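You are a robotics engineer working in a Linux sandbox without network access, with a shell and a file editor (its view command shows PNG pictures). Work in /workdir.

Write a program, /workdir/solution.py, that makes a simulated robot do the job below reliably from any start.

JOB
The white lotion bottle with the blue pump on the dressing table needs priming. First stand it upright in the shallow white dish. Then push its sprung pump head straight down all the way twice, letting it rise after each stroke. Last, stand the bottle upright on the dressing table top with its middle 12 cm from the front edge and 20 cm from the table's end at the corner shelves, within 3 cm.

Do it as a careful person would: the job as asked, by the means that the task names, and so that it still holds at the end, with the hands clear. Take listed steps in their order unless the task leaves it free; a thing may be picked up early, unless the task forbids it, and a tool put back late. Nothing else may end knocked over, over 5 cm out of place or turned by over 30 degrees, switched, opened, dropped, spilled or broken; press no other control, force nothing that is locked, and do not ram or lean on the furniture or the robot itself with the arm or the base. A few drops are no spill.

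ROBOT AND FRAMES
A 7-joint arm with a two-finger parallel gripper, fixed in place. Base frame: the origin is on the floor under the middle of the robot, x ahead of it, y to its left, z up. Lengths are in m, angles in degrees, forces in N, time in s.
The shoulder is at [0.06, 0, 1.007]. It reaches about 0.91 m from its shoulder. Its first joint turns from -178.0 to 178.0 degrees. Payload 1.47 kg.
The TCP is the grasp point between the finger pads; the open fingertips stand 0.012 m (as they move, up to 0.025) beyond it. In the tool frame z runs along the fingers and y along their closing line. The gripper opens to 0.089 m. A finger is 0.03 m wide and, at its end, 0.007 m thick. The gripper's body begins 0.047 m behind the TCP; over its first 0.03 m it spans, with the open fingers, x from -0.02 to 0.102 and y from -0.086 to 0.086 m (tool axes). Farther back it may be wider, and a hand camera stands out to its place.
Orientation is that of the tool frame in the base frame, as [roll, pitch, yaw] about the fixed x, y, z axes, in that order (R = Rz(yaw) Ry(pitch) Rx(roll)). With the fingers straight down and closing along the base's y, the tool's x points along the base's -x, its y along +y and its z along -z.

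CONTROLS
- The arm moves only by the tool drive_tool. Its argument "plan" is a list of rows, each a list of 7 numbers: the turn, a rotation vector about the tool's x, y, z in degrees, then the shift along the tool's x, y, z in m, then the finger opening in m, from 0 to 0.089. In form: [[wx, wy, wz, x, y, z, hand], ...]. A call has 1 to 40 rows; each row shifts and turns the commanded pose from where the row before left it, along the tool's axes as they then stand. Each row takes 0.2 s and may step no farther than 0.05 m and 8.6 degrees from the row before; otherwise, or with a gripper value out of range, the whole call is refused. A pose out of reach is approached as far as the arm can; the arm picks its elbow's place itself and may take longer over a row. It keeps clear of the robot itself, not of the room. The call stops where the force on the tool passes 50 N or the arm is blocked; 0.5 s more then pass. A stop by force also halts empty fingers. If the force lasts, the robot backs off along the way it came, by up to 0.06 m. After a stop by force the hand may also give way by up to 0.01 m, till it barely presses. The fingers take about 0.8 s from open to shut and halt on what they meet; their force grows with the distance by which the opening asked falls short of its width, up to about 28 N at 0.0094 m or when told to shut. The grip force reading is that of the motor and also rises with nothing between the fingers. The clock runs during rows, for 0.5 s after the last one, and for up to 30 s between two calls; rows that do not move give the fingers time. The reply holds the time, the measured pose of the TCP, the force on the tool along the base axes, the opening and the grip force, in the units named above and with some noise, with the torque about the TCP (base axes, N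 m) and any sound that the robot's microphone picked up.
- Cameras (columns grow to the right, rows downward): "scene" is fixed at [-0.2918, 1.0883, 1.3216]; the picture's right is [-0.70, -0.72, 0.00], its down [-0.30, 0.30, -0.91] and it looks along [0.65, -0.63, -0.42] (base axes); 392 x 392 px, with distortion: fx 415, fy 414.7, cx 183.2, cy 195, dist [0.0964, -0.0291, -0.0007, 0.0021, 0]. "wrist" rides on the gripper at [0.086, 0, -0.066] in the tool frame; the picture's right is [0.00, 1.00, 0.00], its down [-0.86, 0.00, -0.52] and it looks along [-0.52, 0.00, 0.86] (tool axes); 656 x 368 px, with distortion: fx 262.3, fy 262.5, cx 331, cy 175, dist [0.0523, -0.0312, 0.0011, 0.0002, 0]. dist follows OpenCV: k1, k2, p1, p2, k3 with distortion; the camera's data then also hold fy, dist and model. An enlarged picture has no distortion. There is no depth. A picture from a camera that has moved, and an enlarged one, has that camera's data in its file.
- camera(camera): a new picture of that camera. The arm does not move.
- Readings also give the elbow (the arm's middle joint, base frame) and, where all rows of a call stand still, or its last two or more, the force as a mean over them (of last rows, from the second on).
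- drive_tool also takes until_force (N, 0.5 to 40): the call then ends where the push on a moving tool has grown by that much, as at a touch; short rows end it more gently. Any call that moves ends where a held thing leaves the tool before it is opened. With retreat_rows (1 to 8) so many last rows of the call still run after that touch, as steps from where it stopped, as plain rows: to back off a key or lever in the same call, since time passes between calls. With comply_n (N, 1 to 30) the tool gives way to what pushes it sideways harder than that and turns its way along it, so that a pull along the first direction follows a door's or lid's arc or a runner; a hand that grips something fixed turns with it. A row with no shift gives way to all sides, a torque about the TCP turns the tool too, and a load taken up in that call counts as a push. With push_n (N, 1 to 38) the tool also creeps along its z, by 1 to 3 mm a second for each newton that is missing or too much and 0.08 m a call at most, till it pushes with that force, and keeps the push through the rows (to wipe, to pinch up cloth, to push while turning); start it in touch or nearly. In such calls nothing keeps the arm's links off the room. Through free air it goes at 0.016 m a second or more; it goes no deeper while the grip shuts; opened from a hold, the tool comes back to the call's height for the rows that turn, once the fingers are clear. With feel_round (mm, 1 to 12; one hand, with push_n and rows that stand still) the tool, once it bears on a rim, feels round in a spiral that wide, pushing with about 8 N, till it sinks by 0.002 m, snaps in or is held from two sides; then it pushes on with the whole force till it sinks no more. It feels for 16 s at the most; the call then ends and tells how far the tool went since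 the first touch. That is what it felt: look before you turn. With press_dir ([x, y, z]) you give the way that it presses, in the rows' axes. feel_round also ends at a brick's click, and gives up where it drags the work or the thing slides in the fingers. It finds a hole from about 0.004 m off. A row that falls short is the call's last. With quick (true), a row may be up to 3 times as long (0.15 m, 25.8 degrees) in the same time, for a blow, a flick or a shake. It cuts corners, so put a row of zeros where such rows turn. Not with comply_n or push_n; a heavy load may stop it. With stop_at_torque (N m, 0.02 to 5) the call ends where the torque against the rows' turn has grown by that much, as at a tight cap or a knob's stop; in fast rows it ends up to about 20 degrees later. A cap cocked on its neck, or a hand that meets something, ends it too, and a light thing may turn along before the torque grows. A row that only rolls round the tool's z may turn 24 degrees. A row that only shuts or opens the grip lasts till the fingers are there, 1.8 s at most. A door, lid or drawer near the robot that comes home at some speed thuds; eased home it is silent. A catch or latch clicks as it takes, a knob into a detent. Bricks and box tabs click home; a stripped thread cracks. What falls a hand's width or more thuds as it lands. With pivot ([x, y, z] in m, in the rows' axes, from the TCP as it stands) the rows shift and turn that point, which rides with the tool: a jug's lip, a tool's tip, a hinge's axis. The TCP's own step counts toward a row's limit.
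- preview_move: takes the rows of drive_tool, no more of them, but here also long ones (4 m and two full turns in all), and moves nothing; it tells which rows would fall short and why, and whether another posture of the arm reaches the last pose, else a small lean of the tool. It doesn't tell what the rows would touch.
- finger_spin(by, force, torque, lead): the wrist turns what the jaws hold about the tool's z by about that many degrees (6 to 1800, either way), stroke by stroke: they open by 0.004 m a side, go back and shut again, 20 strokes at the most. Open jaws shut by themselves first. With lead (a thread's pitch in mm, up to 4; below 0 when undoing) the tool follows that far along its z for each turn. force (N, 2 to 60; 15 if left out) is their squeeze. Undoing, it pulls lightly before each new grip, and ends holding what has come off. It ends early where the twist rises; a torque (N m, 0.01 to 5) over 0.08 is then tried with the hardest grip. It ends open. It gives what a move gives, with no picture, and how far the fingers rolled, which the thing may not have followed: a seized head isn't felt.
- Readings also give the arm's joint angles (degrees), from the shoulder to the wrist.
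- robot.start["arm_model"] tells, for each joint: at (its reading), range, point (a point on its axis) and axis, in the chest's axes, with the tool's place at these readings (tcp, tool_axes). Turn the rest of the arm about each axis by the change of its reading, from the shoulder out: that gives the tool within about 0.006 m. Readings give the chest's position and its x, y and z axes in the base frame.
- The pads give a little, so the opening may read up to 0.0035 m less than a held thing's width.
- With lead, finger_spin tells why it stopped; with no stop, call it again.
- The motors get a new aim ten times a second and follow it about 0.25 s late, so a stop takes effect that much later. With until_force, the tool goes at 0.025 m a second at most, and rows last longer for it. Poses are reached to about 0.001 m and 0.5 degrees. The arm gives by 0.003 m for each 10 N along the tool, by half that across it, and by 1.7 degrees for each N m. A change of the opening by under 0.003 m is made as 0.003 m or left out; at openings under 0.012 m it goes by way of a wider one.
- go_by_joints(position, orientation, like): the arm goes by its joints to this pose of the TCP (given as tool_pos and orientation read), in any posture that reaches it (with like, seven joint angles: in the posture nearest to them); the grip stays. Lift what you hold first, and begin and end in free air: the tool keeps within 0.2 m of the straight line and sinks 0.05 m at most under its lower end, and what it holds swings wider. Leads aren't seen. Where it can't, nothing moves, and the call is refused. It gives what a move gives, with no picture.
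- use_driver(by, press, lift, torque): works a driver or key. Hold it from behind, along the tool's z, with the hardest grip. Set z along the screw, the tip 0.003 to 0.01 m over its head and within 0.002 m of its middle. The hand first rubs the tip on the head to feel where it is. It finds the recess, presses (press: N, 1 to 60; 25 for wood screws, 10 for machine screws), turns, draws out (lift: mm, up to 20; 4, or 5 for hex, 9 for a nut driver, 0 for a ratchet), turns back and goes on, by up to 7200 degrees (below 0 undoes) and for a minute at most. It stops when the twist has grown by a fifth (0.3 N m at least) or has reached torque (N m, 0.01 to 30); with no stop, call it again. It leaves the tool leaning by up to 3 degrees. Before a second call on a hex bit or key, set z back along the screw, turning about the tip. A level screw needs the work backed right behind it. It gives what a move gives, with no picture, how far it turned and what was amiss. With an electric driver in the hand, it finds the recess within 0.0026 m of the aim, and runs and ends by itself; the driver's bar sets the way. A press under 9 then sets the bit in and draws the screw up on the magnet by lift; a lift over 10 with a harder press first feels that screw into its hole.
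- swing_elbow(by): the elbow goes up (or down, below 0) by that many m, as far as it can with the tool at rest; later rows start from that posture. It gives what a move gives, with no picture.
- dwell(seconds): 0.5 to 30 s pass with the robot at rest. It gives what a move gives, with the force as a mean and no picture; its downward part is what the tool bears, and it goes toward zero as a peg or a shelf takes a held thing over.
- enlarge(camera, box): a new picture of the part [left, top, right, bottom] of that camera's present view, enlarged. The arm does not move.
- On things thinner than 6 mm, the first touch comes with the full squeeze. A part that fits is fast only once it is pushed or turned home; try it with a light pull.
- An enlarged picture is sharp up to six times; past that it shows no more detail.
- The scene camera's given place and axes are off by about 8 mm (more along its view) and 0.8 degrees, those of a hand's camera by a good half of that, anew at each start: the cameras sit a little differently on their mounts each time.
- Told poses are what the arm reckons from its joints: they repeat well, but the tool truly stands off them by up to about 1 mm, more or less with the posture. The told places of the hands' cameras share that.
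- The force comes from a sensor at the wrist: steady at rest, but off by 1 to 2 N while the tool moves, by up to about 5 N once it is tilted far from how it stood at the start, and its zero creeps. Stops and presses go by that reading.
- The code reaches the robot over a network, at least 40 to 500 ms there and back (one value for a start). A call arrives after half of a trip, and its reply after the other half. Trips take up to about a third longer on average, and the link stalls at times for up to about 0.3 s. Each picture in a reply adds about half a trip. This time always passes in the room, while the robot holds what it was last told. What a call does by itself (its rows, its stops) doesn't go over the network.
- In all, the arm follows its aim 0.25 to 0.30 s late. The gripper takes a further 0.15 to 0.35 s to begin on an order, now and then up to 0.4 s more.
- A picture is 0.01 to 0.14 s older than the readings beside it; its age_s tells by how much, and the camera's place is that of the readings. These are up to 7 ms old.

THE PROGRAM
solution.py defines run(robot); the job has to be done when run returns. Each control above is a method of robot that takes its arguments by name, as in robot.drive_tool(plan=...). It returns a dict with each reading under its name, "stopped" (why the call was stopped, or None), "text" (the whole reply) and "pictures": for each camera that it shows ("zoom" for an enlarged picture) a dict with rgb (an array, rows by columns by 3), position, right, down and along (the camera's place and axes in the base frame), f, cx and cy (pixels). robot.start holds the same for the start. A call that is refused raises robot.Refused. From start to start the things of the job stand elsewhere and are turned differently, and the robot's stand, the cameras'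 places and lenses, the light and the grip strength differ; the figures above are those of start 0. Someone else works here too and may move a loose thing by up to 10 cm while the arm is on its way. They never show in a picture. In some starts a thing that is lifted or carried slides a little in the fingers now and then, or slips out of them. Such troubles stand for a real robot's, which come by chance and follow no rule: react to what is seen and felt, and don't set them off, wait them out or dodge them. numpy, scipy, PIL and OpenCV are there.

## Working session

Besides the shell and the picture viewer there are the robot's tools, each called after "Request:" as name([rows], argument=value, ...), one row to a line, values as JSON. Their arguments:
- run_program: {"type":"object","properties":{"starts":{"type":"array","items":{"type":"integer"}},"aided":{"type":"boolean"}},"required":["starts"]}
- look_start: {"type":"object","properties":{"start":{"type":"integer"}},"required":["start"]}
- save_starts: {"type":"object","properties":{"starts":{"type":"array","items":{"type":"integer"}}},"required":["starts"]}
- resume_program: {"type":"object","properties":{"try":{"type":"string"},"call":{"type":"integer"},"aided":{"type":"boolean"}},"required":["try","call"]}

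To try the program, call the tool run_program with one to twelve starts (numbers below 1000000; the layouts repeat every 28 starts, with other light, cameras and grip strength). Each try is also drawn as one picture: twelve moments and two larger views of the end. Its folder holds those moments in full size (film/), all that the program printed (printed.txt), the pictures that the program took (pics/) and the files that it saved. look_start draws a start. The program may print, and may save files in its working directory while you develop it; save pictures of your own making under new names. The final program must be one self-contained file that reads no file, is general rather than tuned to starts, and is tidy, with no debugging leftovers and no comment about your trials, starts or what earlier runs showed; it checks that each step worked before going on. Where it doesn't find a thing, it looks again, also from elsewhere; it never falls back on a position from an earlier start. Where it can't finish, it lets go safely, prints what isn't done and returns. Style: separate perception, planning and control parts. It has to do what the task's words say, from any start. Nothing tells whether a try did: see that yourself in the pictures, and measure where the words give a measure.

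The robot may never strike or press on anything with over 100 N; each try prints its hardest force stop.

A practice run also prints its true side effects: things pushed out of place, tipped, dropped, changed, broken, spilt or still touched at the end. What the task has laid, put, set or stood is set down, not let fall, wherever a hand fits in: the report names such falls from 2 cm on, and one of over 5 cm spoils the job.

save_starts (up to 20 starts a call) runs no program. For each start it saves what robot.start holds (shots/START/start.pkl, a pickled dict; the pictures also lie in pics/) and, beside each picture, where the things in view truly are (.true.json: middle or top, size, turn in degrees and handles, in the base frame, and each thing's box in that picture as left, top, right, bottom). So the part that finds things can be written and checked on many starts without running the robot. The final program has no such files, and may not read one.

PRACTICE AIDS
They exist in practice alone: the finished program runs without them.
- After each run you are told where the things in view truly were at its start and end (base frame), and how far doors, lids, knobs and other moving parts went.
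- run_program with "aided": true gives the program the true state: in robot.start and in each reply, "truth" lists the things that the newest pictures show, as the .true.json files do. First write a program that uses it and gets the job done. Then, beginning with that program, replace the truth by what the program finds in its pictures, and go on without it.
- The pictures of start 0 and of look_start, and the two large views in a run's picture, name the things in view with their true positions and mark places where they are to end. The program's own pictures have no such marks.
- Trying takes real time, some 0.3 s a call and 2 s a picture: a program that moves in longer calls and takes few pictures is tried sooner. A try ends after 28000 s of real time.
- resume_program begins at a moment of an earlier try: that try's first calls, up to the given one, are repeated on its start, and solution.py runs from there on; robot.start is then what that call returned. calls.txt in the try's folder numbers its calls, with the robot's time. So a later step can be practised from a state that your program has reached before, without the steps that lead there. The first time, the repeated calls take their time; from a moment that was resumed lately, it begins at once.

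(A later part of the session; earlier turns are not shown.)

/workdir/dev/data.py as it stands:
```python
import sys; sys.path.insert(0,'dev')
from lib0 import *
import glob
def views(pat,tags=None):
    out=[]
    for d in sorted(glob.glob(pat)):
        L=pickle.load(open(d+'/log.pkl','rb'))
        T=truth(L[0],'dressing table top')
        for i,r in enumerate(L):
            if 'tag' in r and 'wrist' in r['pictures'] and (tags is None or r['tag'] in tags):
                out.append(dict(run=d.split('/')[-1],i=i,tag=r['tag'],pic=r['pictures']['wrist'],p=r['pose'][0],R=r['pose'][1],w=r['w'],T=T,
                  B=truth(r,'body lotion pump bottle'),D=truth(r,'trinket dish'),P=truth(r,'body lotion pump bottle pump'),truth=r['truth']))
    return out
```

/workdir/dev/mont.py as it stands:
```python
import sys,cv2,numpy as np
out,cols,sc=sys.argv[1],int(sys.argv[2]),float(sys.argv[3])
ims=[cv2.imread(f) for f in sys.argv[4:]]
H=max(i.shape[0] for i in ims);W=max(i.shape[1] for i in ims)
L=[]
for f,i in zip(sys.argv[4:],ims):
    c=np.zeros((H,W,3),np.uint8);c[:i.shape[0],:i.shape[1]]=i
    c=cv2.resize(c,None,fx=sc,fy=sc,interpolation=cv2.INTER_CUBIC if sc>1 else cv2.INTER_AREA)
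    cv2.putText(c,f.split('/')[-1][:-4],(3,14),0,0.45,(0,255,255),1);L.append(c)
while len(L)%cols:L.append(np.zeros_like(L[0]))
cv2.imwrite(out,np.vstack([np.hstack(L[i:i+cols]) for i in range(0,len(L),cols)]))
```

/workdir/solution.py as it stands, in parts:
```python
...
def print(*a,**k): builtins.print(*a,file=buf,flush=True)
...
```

View /workdir/dev/m.png

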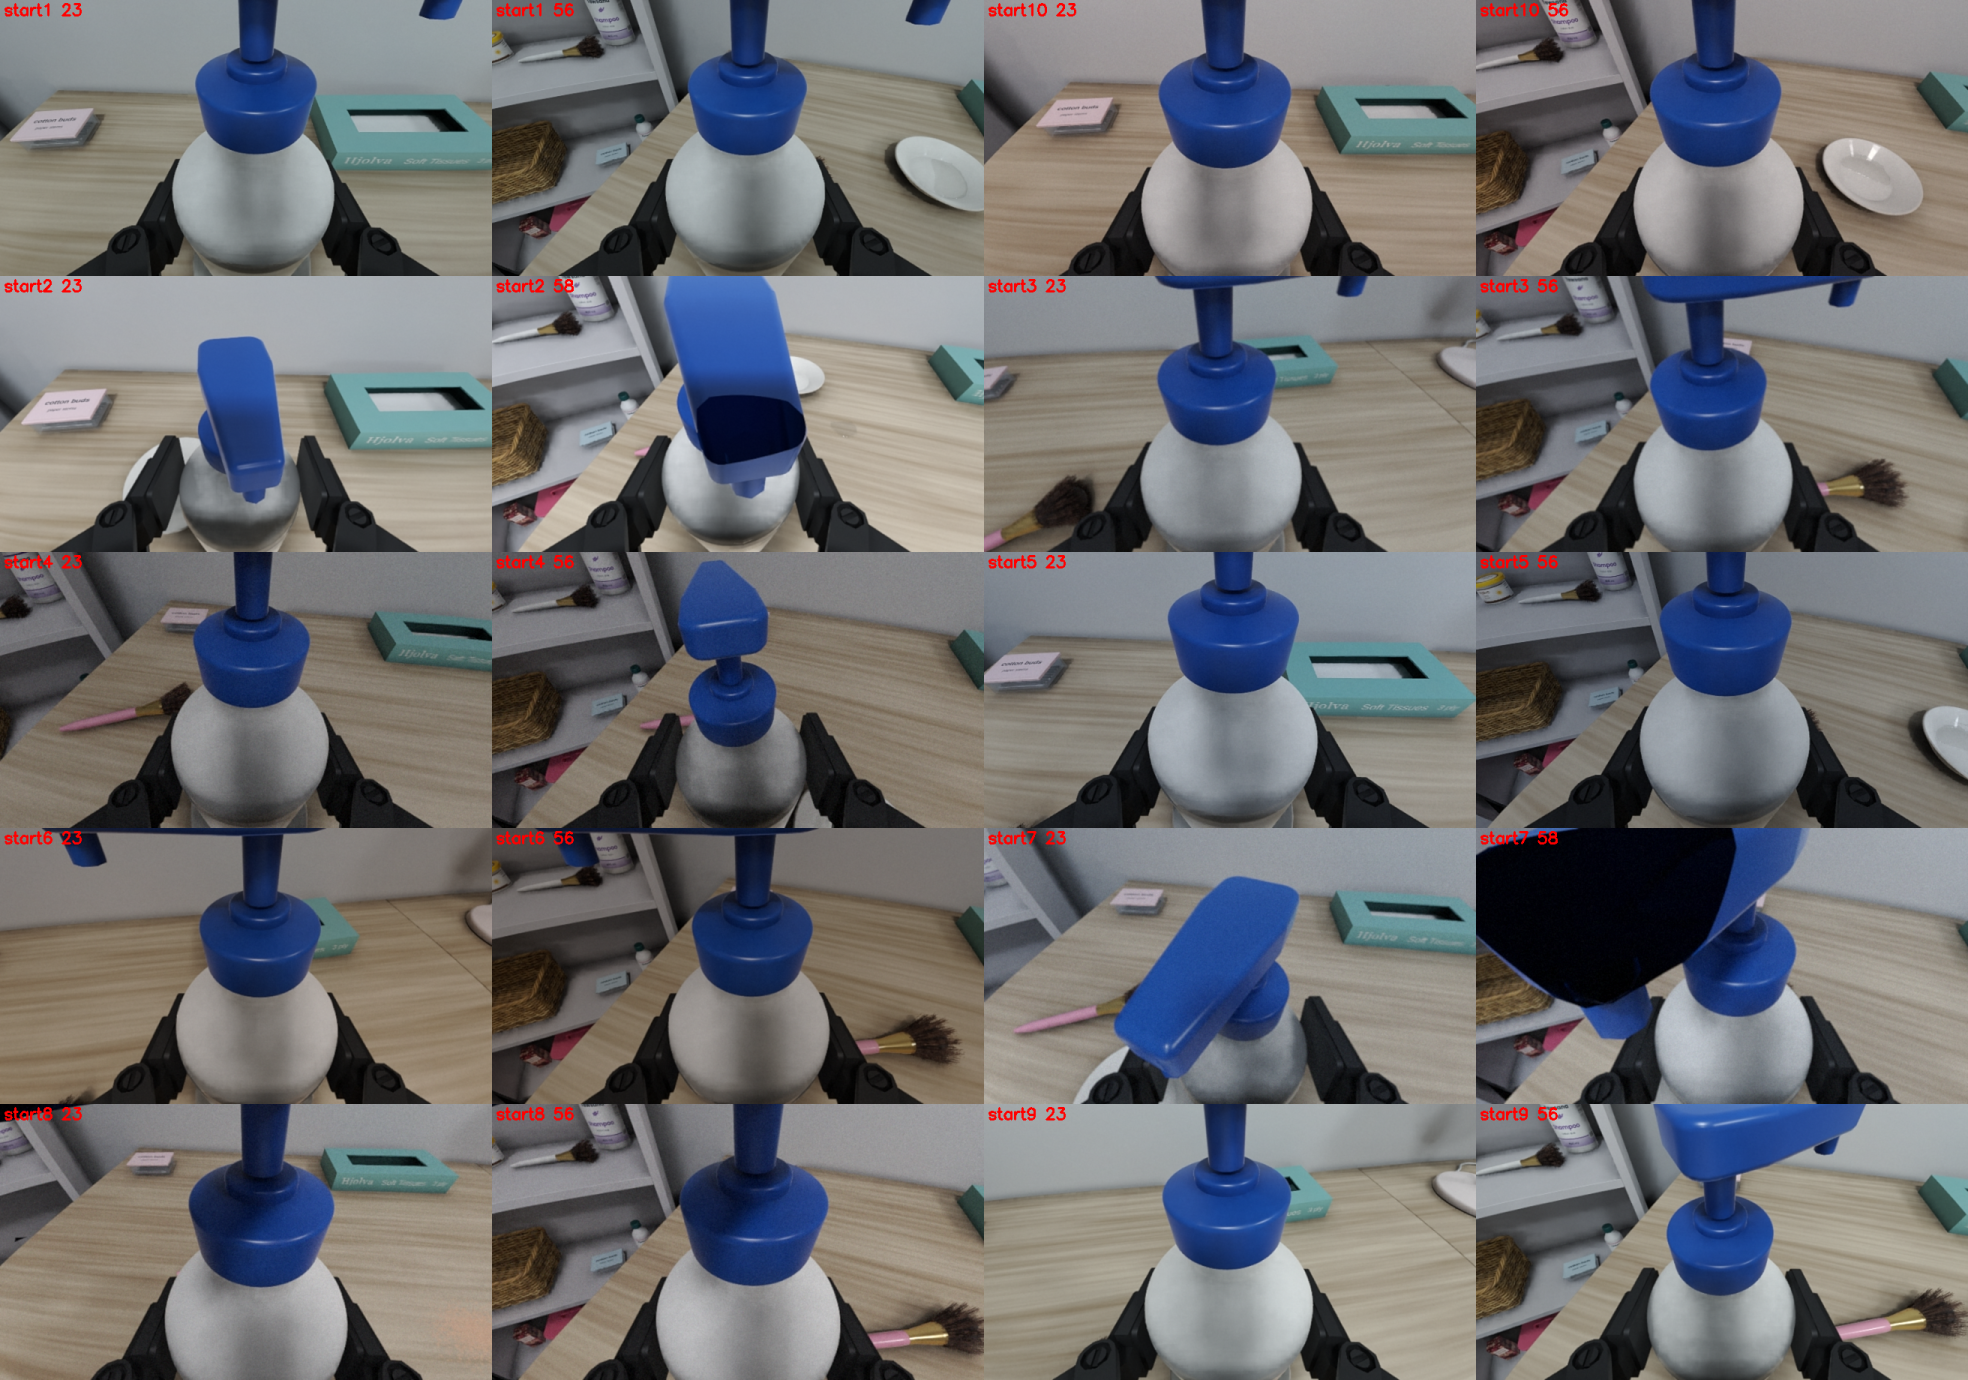

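```bash
cd /workdir && python3 - <<'E'
import sys; sys.path.insert(0,'dev')
from data import *
V=views('runs/009_start7')
ims=[]
for v in V[-9:]:
    print(v['tag'],v['p'],v['B'],v['P'] and v['P']['centre'])
    im=v['pic']['rgb'].copy(); cv2.putText(im,v['tag']+' %d'%v['i'],(5,20),0,0.7,(255,0,0),2); ims.append(im)
M=np.vstack([np.hstack(ims[i:i+3]) for i in range(0,len(ims),3)])
cv2.imwrite('dev/m.png',M[...,::-1])
E
tail -16 runs/009_start7/log.txt | cut -c1-200
```

```text
near [0.3475 0.5591 0.8434] {'name': 'body lotion pump bottle', 'centre': [0.39, 0.639, 0.823], 'size': [0.072, 0.072, 0.177], 'yaw': 37.0, 'tilt': 0, 'foot_top_z': [0.735, 0.912]} [0.382, 0.633, 0.933]
around [0.3875 0.6349 0.8431] {'name': 'body lotion pump bottle', 'centre': [0.39, 0.639, 0.823], 'size': [0.072, 0.072, 0.177], 'yaw': 37.0, 'tilt': 0, 'foot_top_z': [0.735, 0.912]} [0.382, 0.633, 0.933]
held [0.3872 0.6348 0.8434] {'name': 'body lotion pump bottle', 'centre': [0.39, 0.639, 0.824], 'size': [0.072, 0.072, 0.177], 'yaw': 37.0, 'tilt': 0, 'foot_top_z': [0.735, 0.912]} [0.382, 0.633, 0.933]
lifted [0.3873 0.6351 0.8726] {'name': 'body lotion pump bottle', 'centre': [0.39, 0.639, 0.852], 'size': [0.072, 0.072, 0.177], 'yaw': 37.0, 'tilt': 0, 'foot_top_z': [0.764, 0.941]} [0.382, 0.633, 0.962]
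over [0.3298 0.682  0.8732] {'name': 'body lotion pump bottle', 'centre': [0.332, 0.686, 0.853], 'size': [0.072, 0.072, 0.177], 'yaw': 42.0, 'tilt': 0, 'foot_top_z': [0.764, 0.942]} [0.325, 0.679, 0.963]
down [0.3295 0.6825 0.8605] {'name': 'body lotion pump bottle', 'centre': [0.332, 0.687, 0.84], 'size': [0.072, 0.072, 0.177], 'yaw': 42.0, 'tilt': 0, 'foot_top_z': [0.752, 0.929]} [0.324, 0.68, 0.95]
released [0.3293 0.6827 0.861 ] {'name': 'body lotion pump bottle', 'centre': [0.321, 0.681, 0.84], 'size': [0.072, 0.072, 0.177], 'yaw': 41.0, 'tilt': 7, 'foot_top_z': [0.747, 0.932]} [0.303, 0.667, 0.948]
near_after [0.2982 0.6021 0.8352] {'name': 'body lotion pump bottle', 'centre': [0.296, 0.619, 0.831], 'size': [0.072, 0.072, 0.177], 'yaw': 43.0, 'tilt': 38, 'foot_top_z': [0.733, 0.93]} [0.266, 0.55, 0.912]
end [0.277  0.5456 0.9841] {'name': 'body lotion pump bottle', 'centre': [0.268, 0.544, 0.962], 'size': [0.072, 0.072, 0.177], 'yaw': 40.0, 'tilt': 16, 'foot_top_z': [0.863, 1.06]} [0.253, 0.509, 1.065]
51 go[0.3882 0.6354 0.843 ] t 72.3 [0.3875, 0.6349, 0.8431] [-178.8, -74.8, 61.1] F [0.4, -0.5, 0.9] M [-0.09, 0.07, 0.08] w 0.0885 0.1 q [63.4, 55.0, -0.6, 105.7, 0.6, -55.5, 0.6] None []
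52 cam wrist [('bottle', [0.39, 0.639, 0.823], 0, None), ('t dish', [0.307, 0.676, 0.747], 0, None), ('e pump', [0.382, 0.633, 0.933], None, -0.0)]
53 go[0.3882 0.6354 0.843 ] t 75.2 [0.3872, 0.6348, 0.8434] [-179.1, -74.9, 61.4] F [0.4, -0.1, 2.1] M [-0.21, 0.12, 0.06] w 0.0708 27.9 q [63.5, 55.0, -0.6, 105.8, 0.7, -55.7, 0.6] None ['mean force:
54 cam wrist [('bottle', [0.39, 0.639, 0.824], 0, None), ('t dish', [0.307, 0.676, 0.747], 0, None), ('e pump', [0.382, 0.633, 0.933], None, -0.0)]
55 go[0.3882 0.6354 0.873 ] t 78.0 [0.3873, 0.6351, 0.8726] [-179.1, -74.8, 61.4] F [0.5, -0.3, -3.2] M [-0.14, 0.1, 0.07] w 0.0708 28.3 q [63.3, 50.2, -0.5, 108.3, 0.7, -53.3, 0.4] None ['mean force:
56 cam wrist [('bottle', [0.39, 0.639, 0.852], 0, None), ('t dish', [0.307, 0.676, 0.747], 0, None), ('e pump', [0.382, 0.633, 0.962], None, -0.0)]
57 go[0.3303 0.6824 0.873 ] t 80.6 [0.3298, 0.682, 0.8732] [-178.7, -75.1, 66.6] F [0.3, -0.6, -3.3] M [-0.14, 0.07, 0.07] w 0.0708 28.3 q [67.5, 52.5, 1.7, 103.4, 1.1, -50.9, -1.5] None ['mean force:
58 cam wrist [('bottle', [0.332, 0.686, 0.853], 0, None), ('t dish', [0.307, 0.676, 0.747], 0, None), ('e pump', [0.325, 0.679, 0.963], None, -0.0)]
59 go[0.3303 0.6824 0.825 ] t 83.3 [0.3295, 0.6825, 0.8605] [-178.7, -75.0, 66.6] F [0.0, -0.7, -0.6] M [-0.17, 0.1, 0.08] w 0.0708 27.9 q [67.5, 54.5, 1.8, 102.2, 1.2, -51.7, -1.6] stopped in row 7: 
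60 cam wrist [('bottle', [0.332, 0.687, 0.84], 0, None), ('t dish', [0.311, 0.677, 0.754], 16, None), ('e pump', [0.324, 0.68, 0.95], None, -0.0)]
61 go[0.3295 0.6825 0.8605] t 85.3 [0.3293, 0.6827, 0.861] [-178.5, -75.0, 66.5] F [-0.5, -0.5, 1.6] M [-0.14, 0.09, 0.08] w 0.0888 0.0 q [67.5, 54.4, 1.8, 102.2, 1.2, -51.7, -1.6] None ['mean force: 
62 cam wrist [('bottle', [0.321, 0.681, 0.84], 7, None), ('t dish', [0.31, 0.677, 0.751], 10, None), ('e pump', [0.303, 0.667, 0.948], None, -0.0)]
63 go[0.2986 0.6025 0.835 ] t 87.7 [0.2982, 0.6021, 0.8352] [179.8, -75.3, 68.7] F [-1.0, 0.2, 0.1] M [-0.01, 0.08, 0.1] w 0.0888 0.1 q [66.5, 51.0, 2.2, 120.3, -0.1, -66.5, -1.8] None []
64 cam wrist [('bottle', [0.296, 0.619, 0.831], 38, None), ('t dish', [0.309, 0.672, 0.747], 1, None), ('e pump', [0.266, 0.55, 0.912], None, -0.0)]
65 go[0.2765 0.5467 0.985 ] t 90.0 [0.277, 0.5456, 0.9841] [179.5, -74.8, 69.1] F [0.3, -0.7, -3.0] M [-0.13, 0.04, 0.06] w 0.0888 0.0 q [64.6, 17.7, 3.9, 142.3, 0.1, -54.8, -1.4] None []
66 cam wrist [('bottle', [0.268, 0.544, 0.962], 16, None), ('t dish', [0.295, 0.591, 0.747], 0, None), ('e pump', [0.253, 0.509, 1.065], None, -0.0)]
```

View /workdir/dev/m.png

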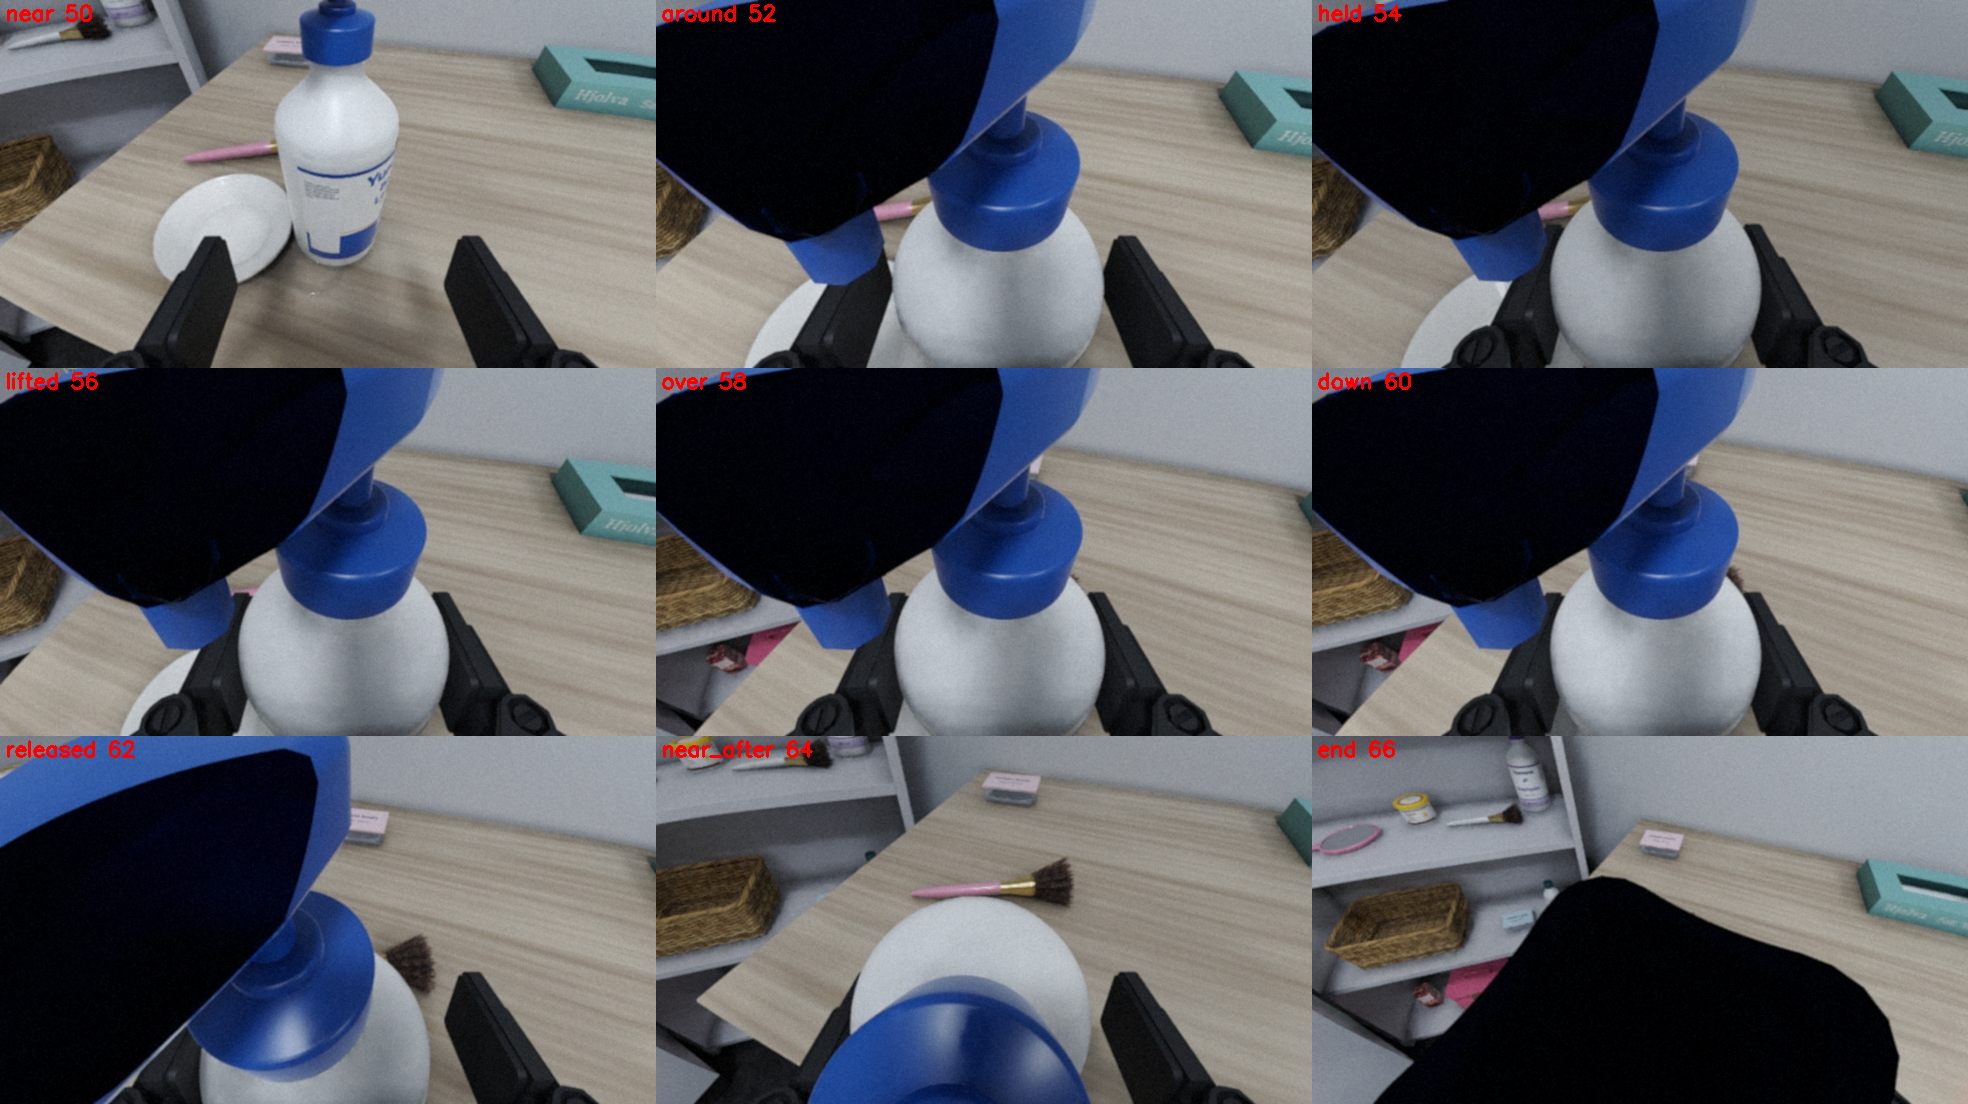

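```bash
cd /workdir && ls runs/009_start5/film runs/004_start12/pics && python3 dev/mont.py dev/m.png 3 1.0 $(ls runs/009_start5/film/*.png | sed -n '3p;4p;5p;7p;10p;11p')
```

```text
runs/004_start12/pics:
000_scene.json
000_scene.png
000_wrist.json
000_wrist.png
001_scene.json
001_scene.png
002_zoom.json
002_zoom.png
003_scene.json
003_scene.png
004_zoom.json
004_zoom.png
007_scene.json
007_scene.png
008_zoom.json
008_zoom.png
010_scene.json
010_scene.png
011_zoom.json
011_zoom.png
014_scene.json
014_scene.png
015_zoom.json
015_zoom.png
017_scene.json
017_scene.png
018_zoom.json
018_zoom.png
020_wrist.json
020_wrist.png
021_scene.json
021_scene.png
022_wrist.json
022_wrist.png
023_zoom.json
023_zoom.png
024_zoom.json
024_zoom.png
025_zoom.json
025_zoom.png

runs/009_start5/film:
00_0s.png
01_5s.png
02_11s.png
03_24s.png
04_30s.png
05_35s.png
06_41s.png
07_46s.png
08_52s.png
09_67s.png
10_72s.png
11_75s.png
```

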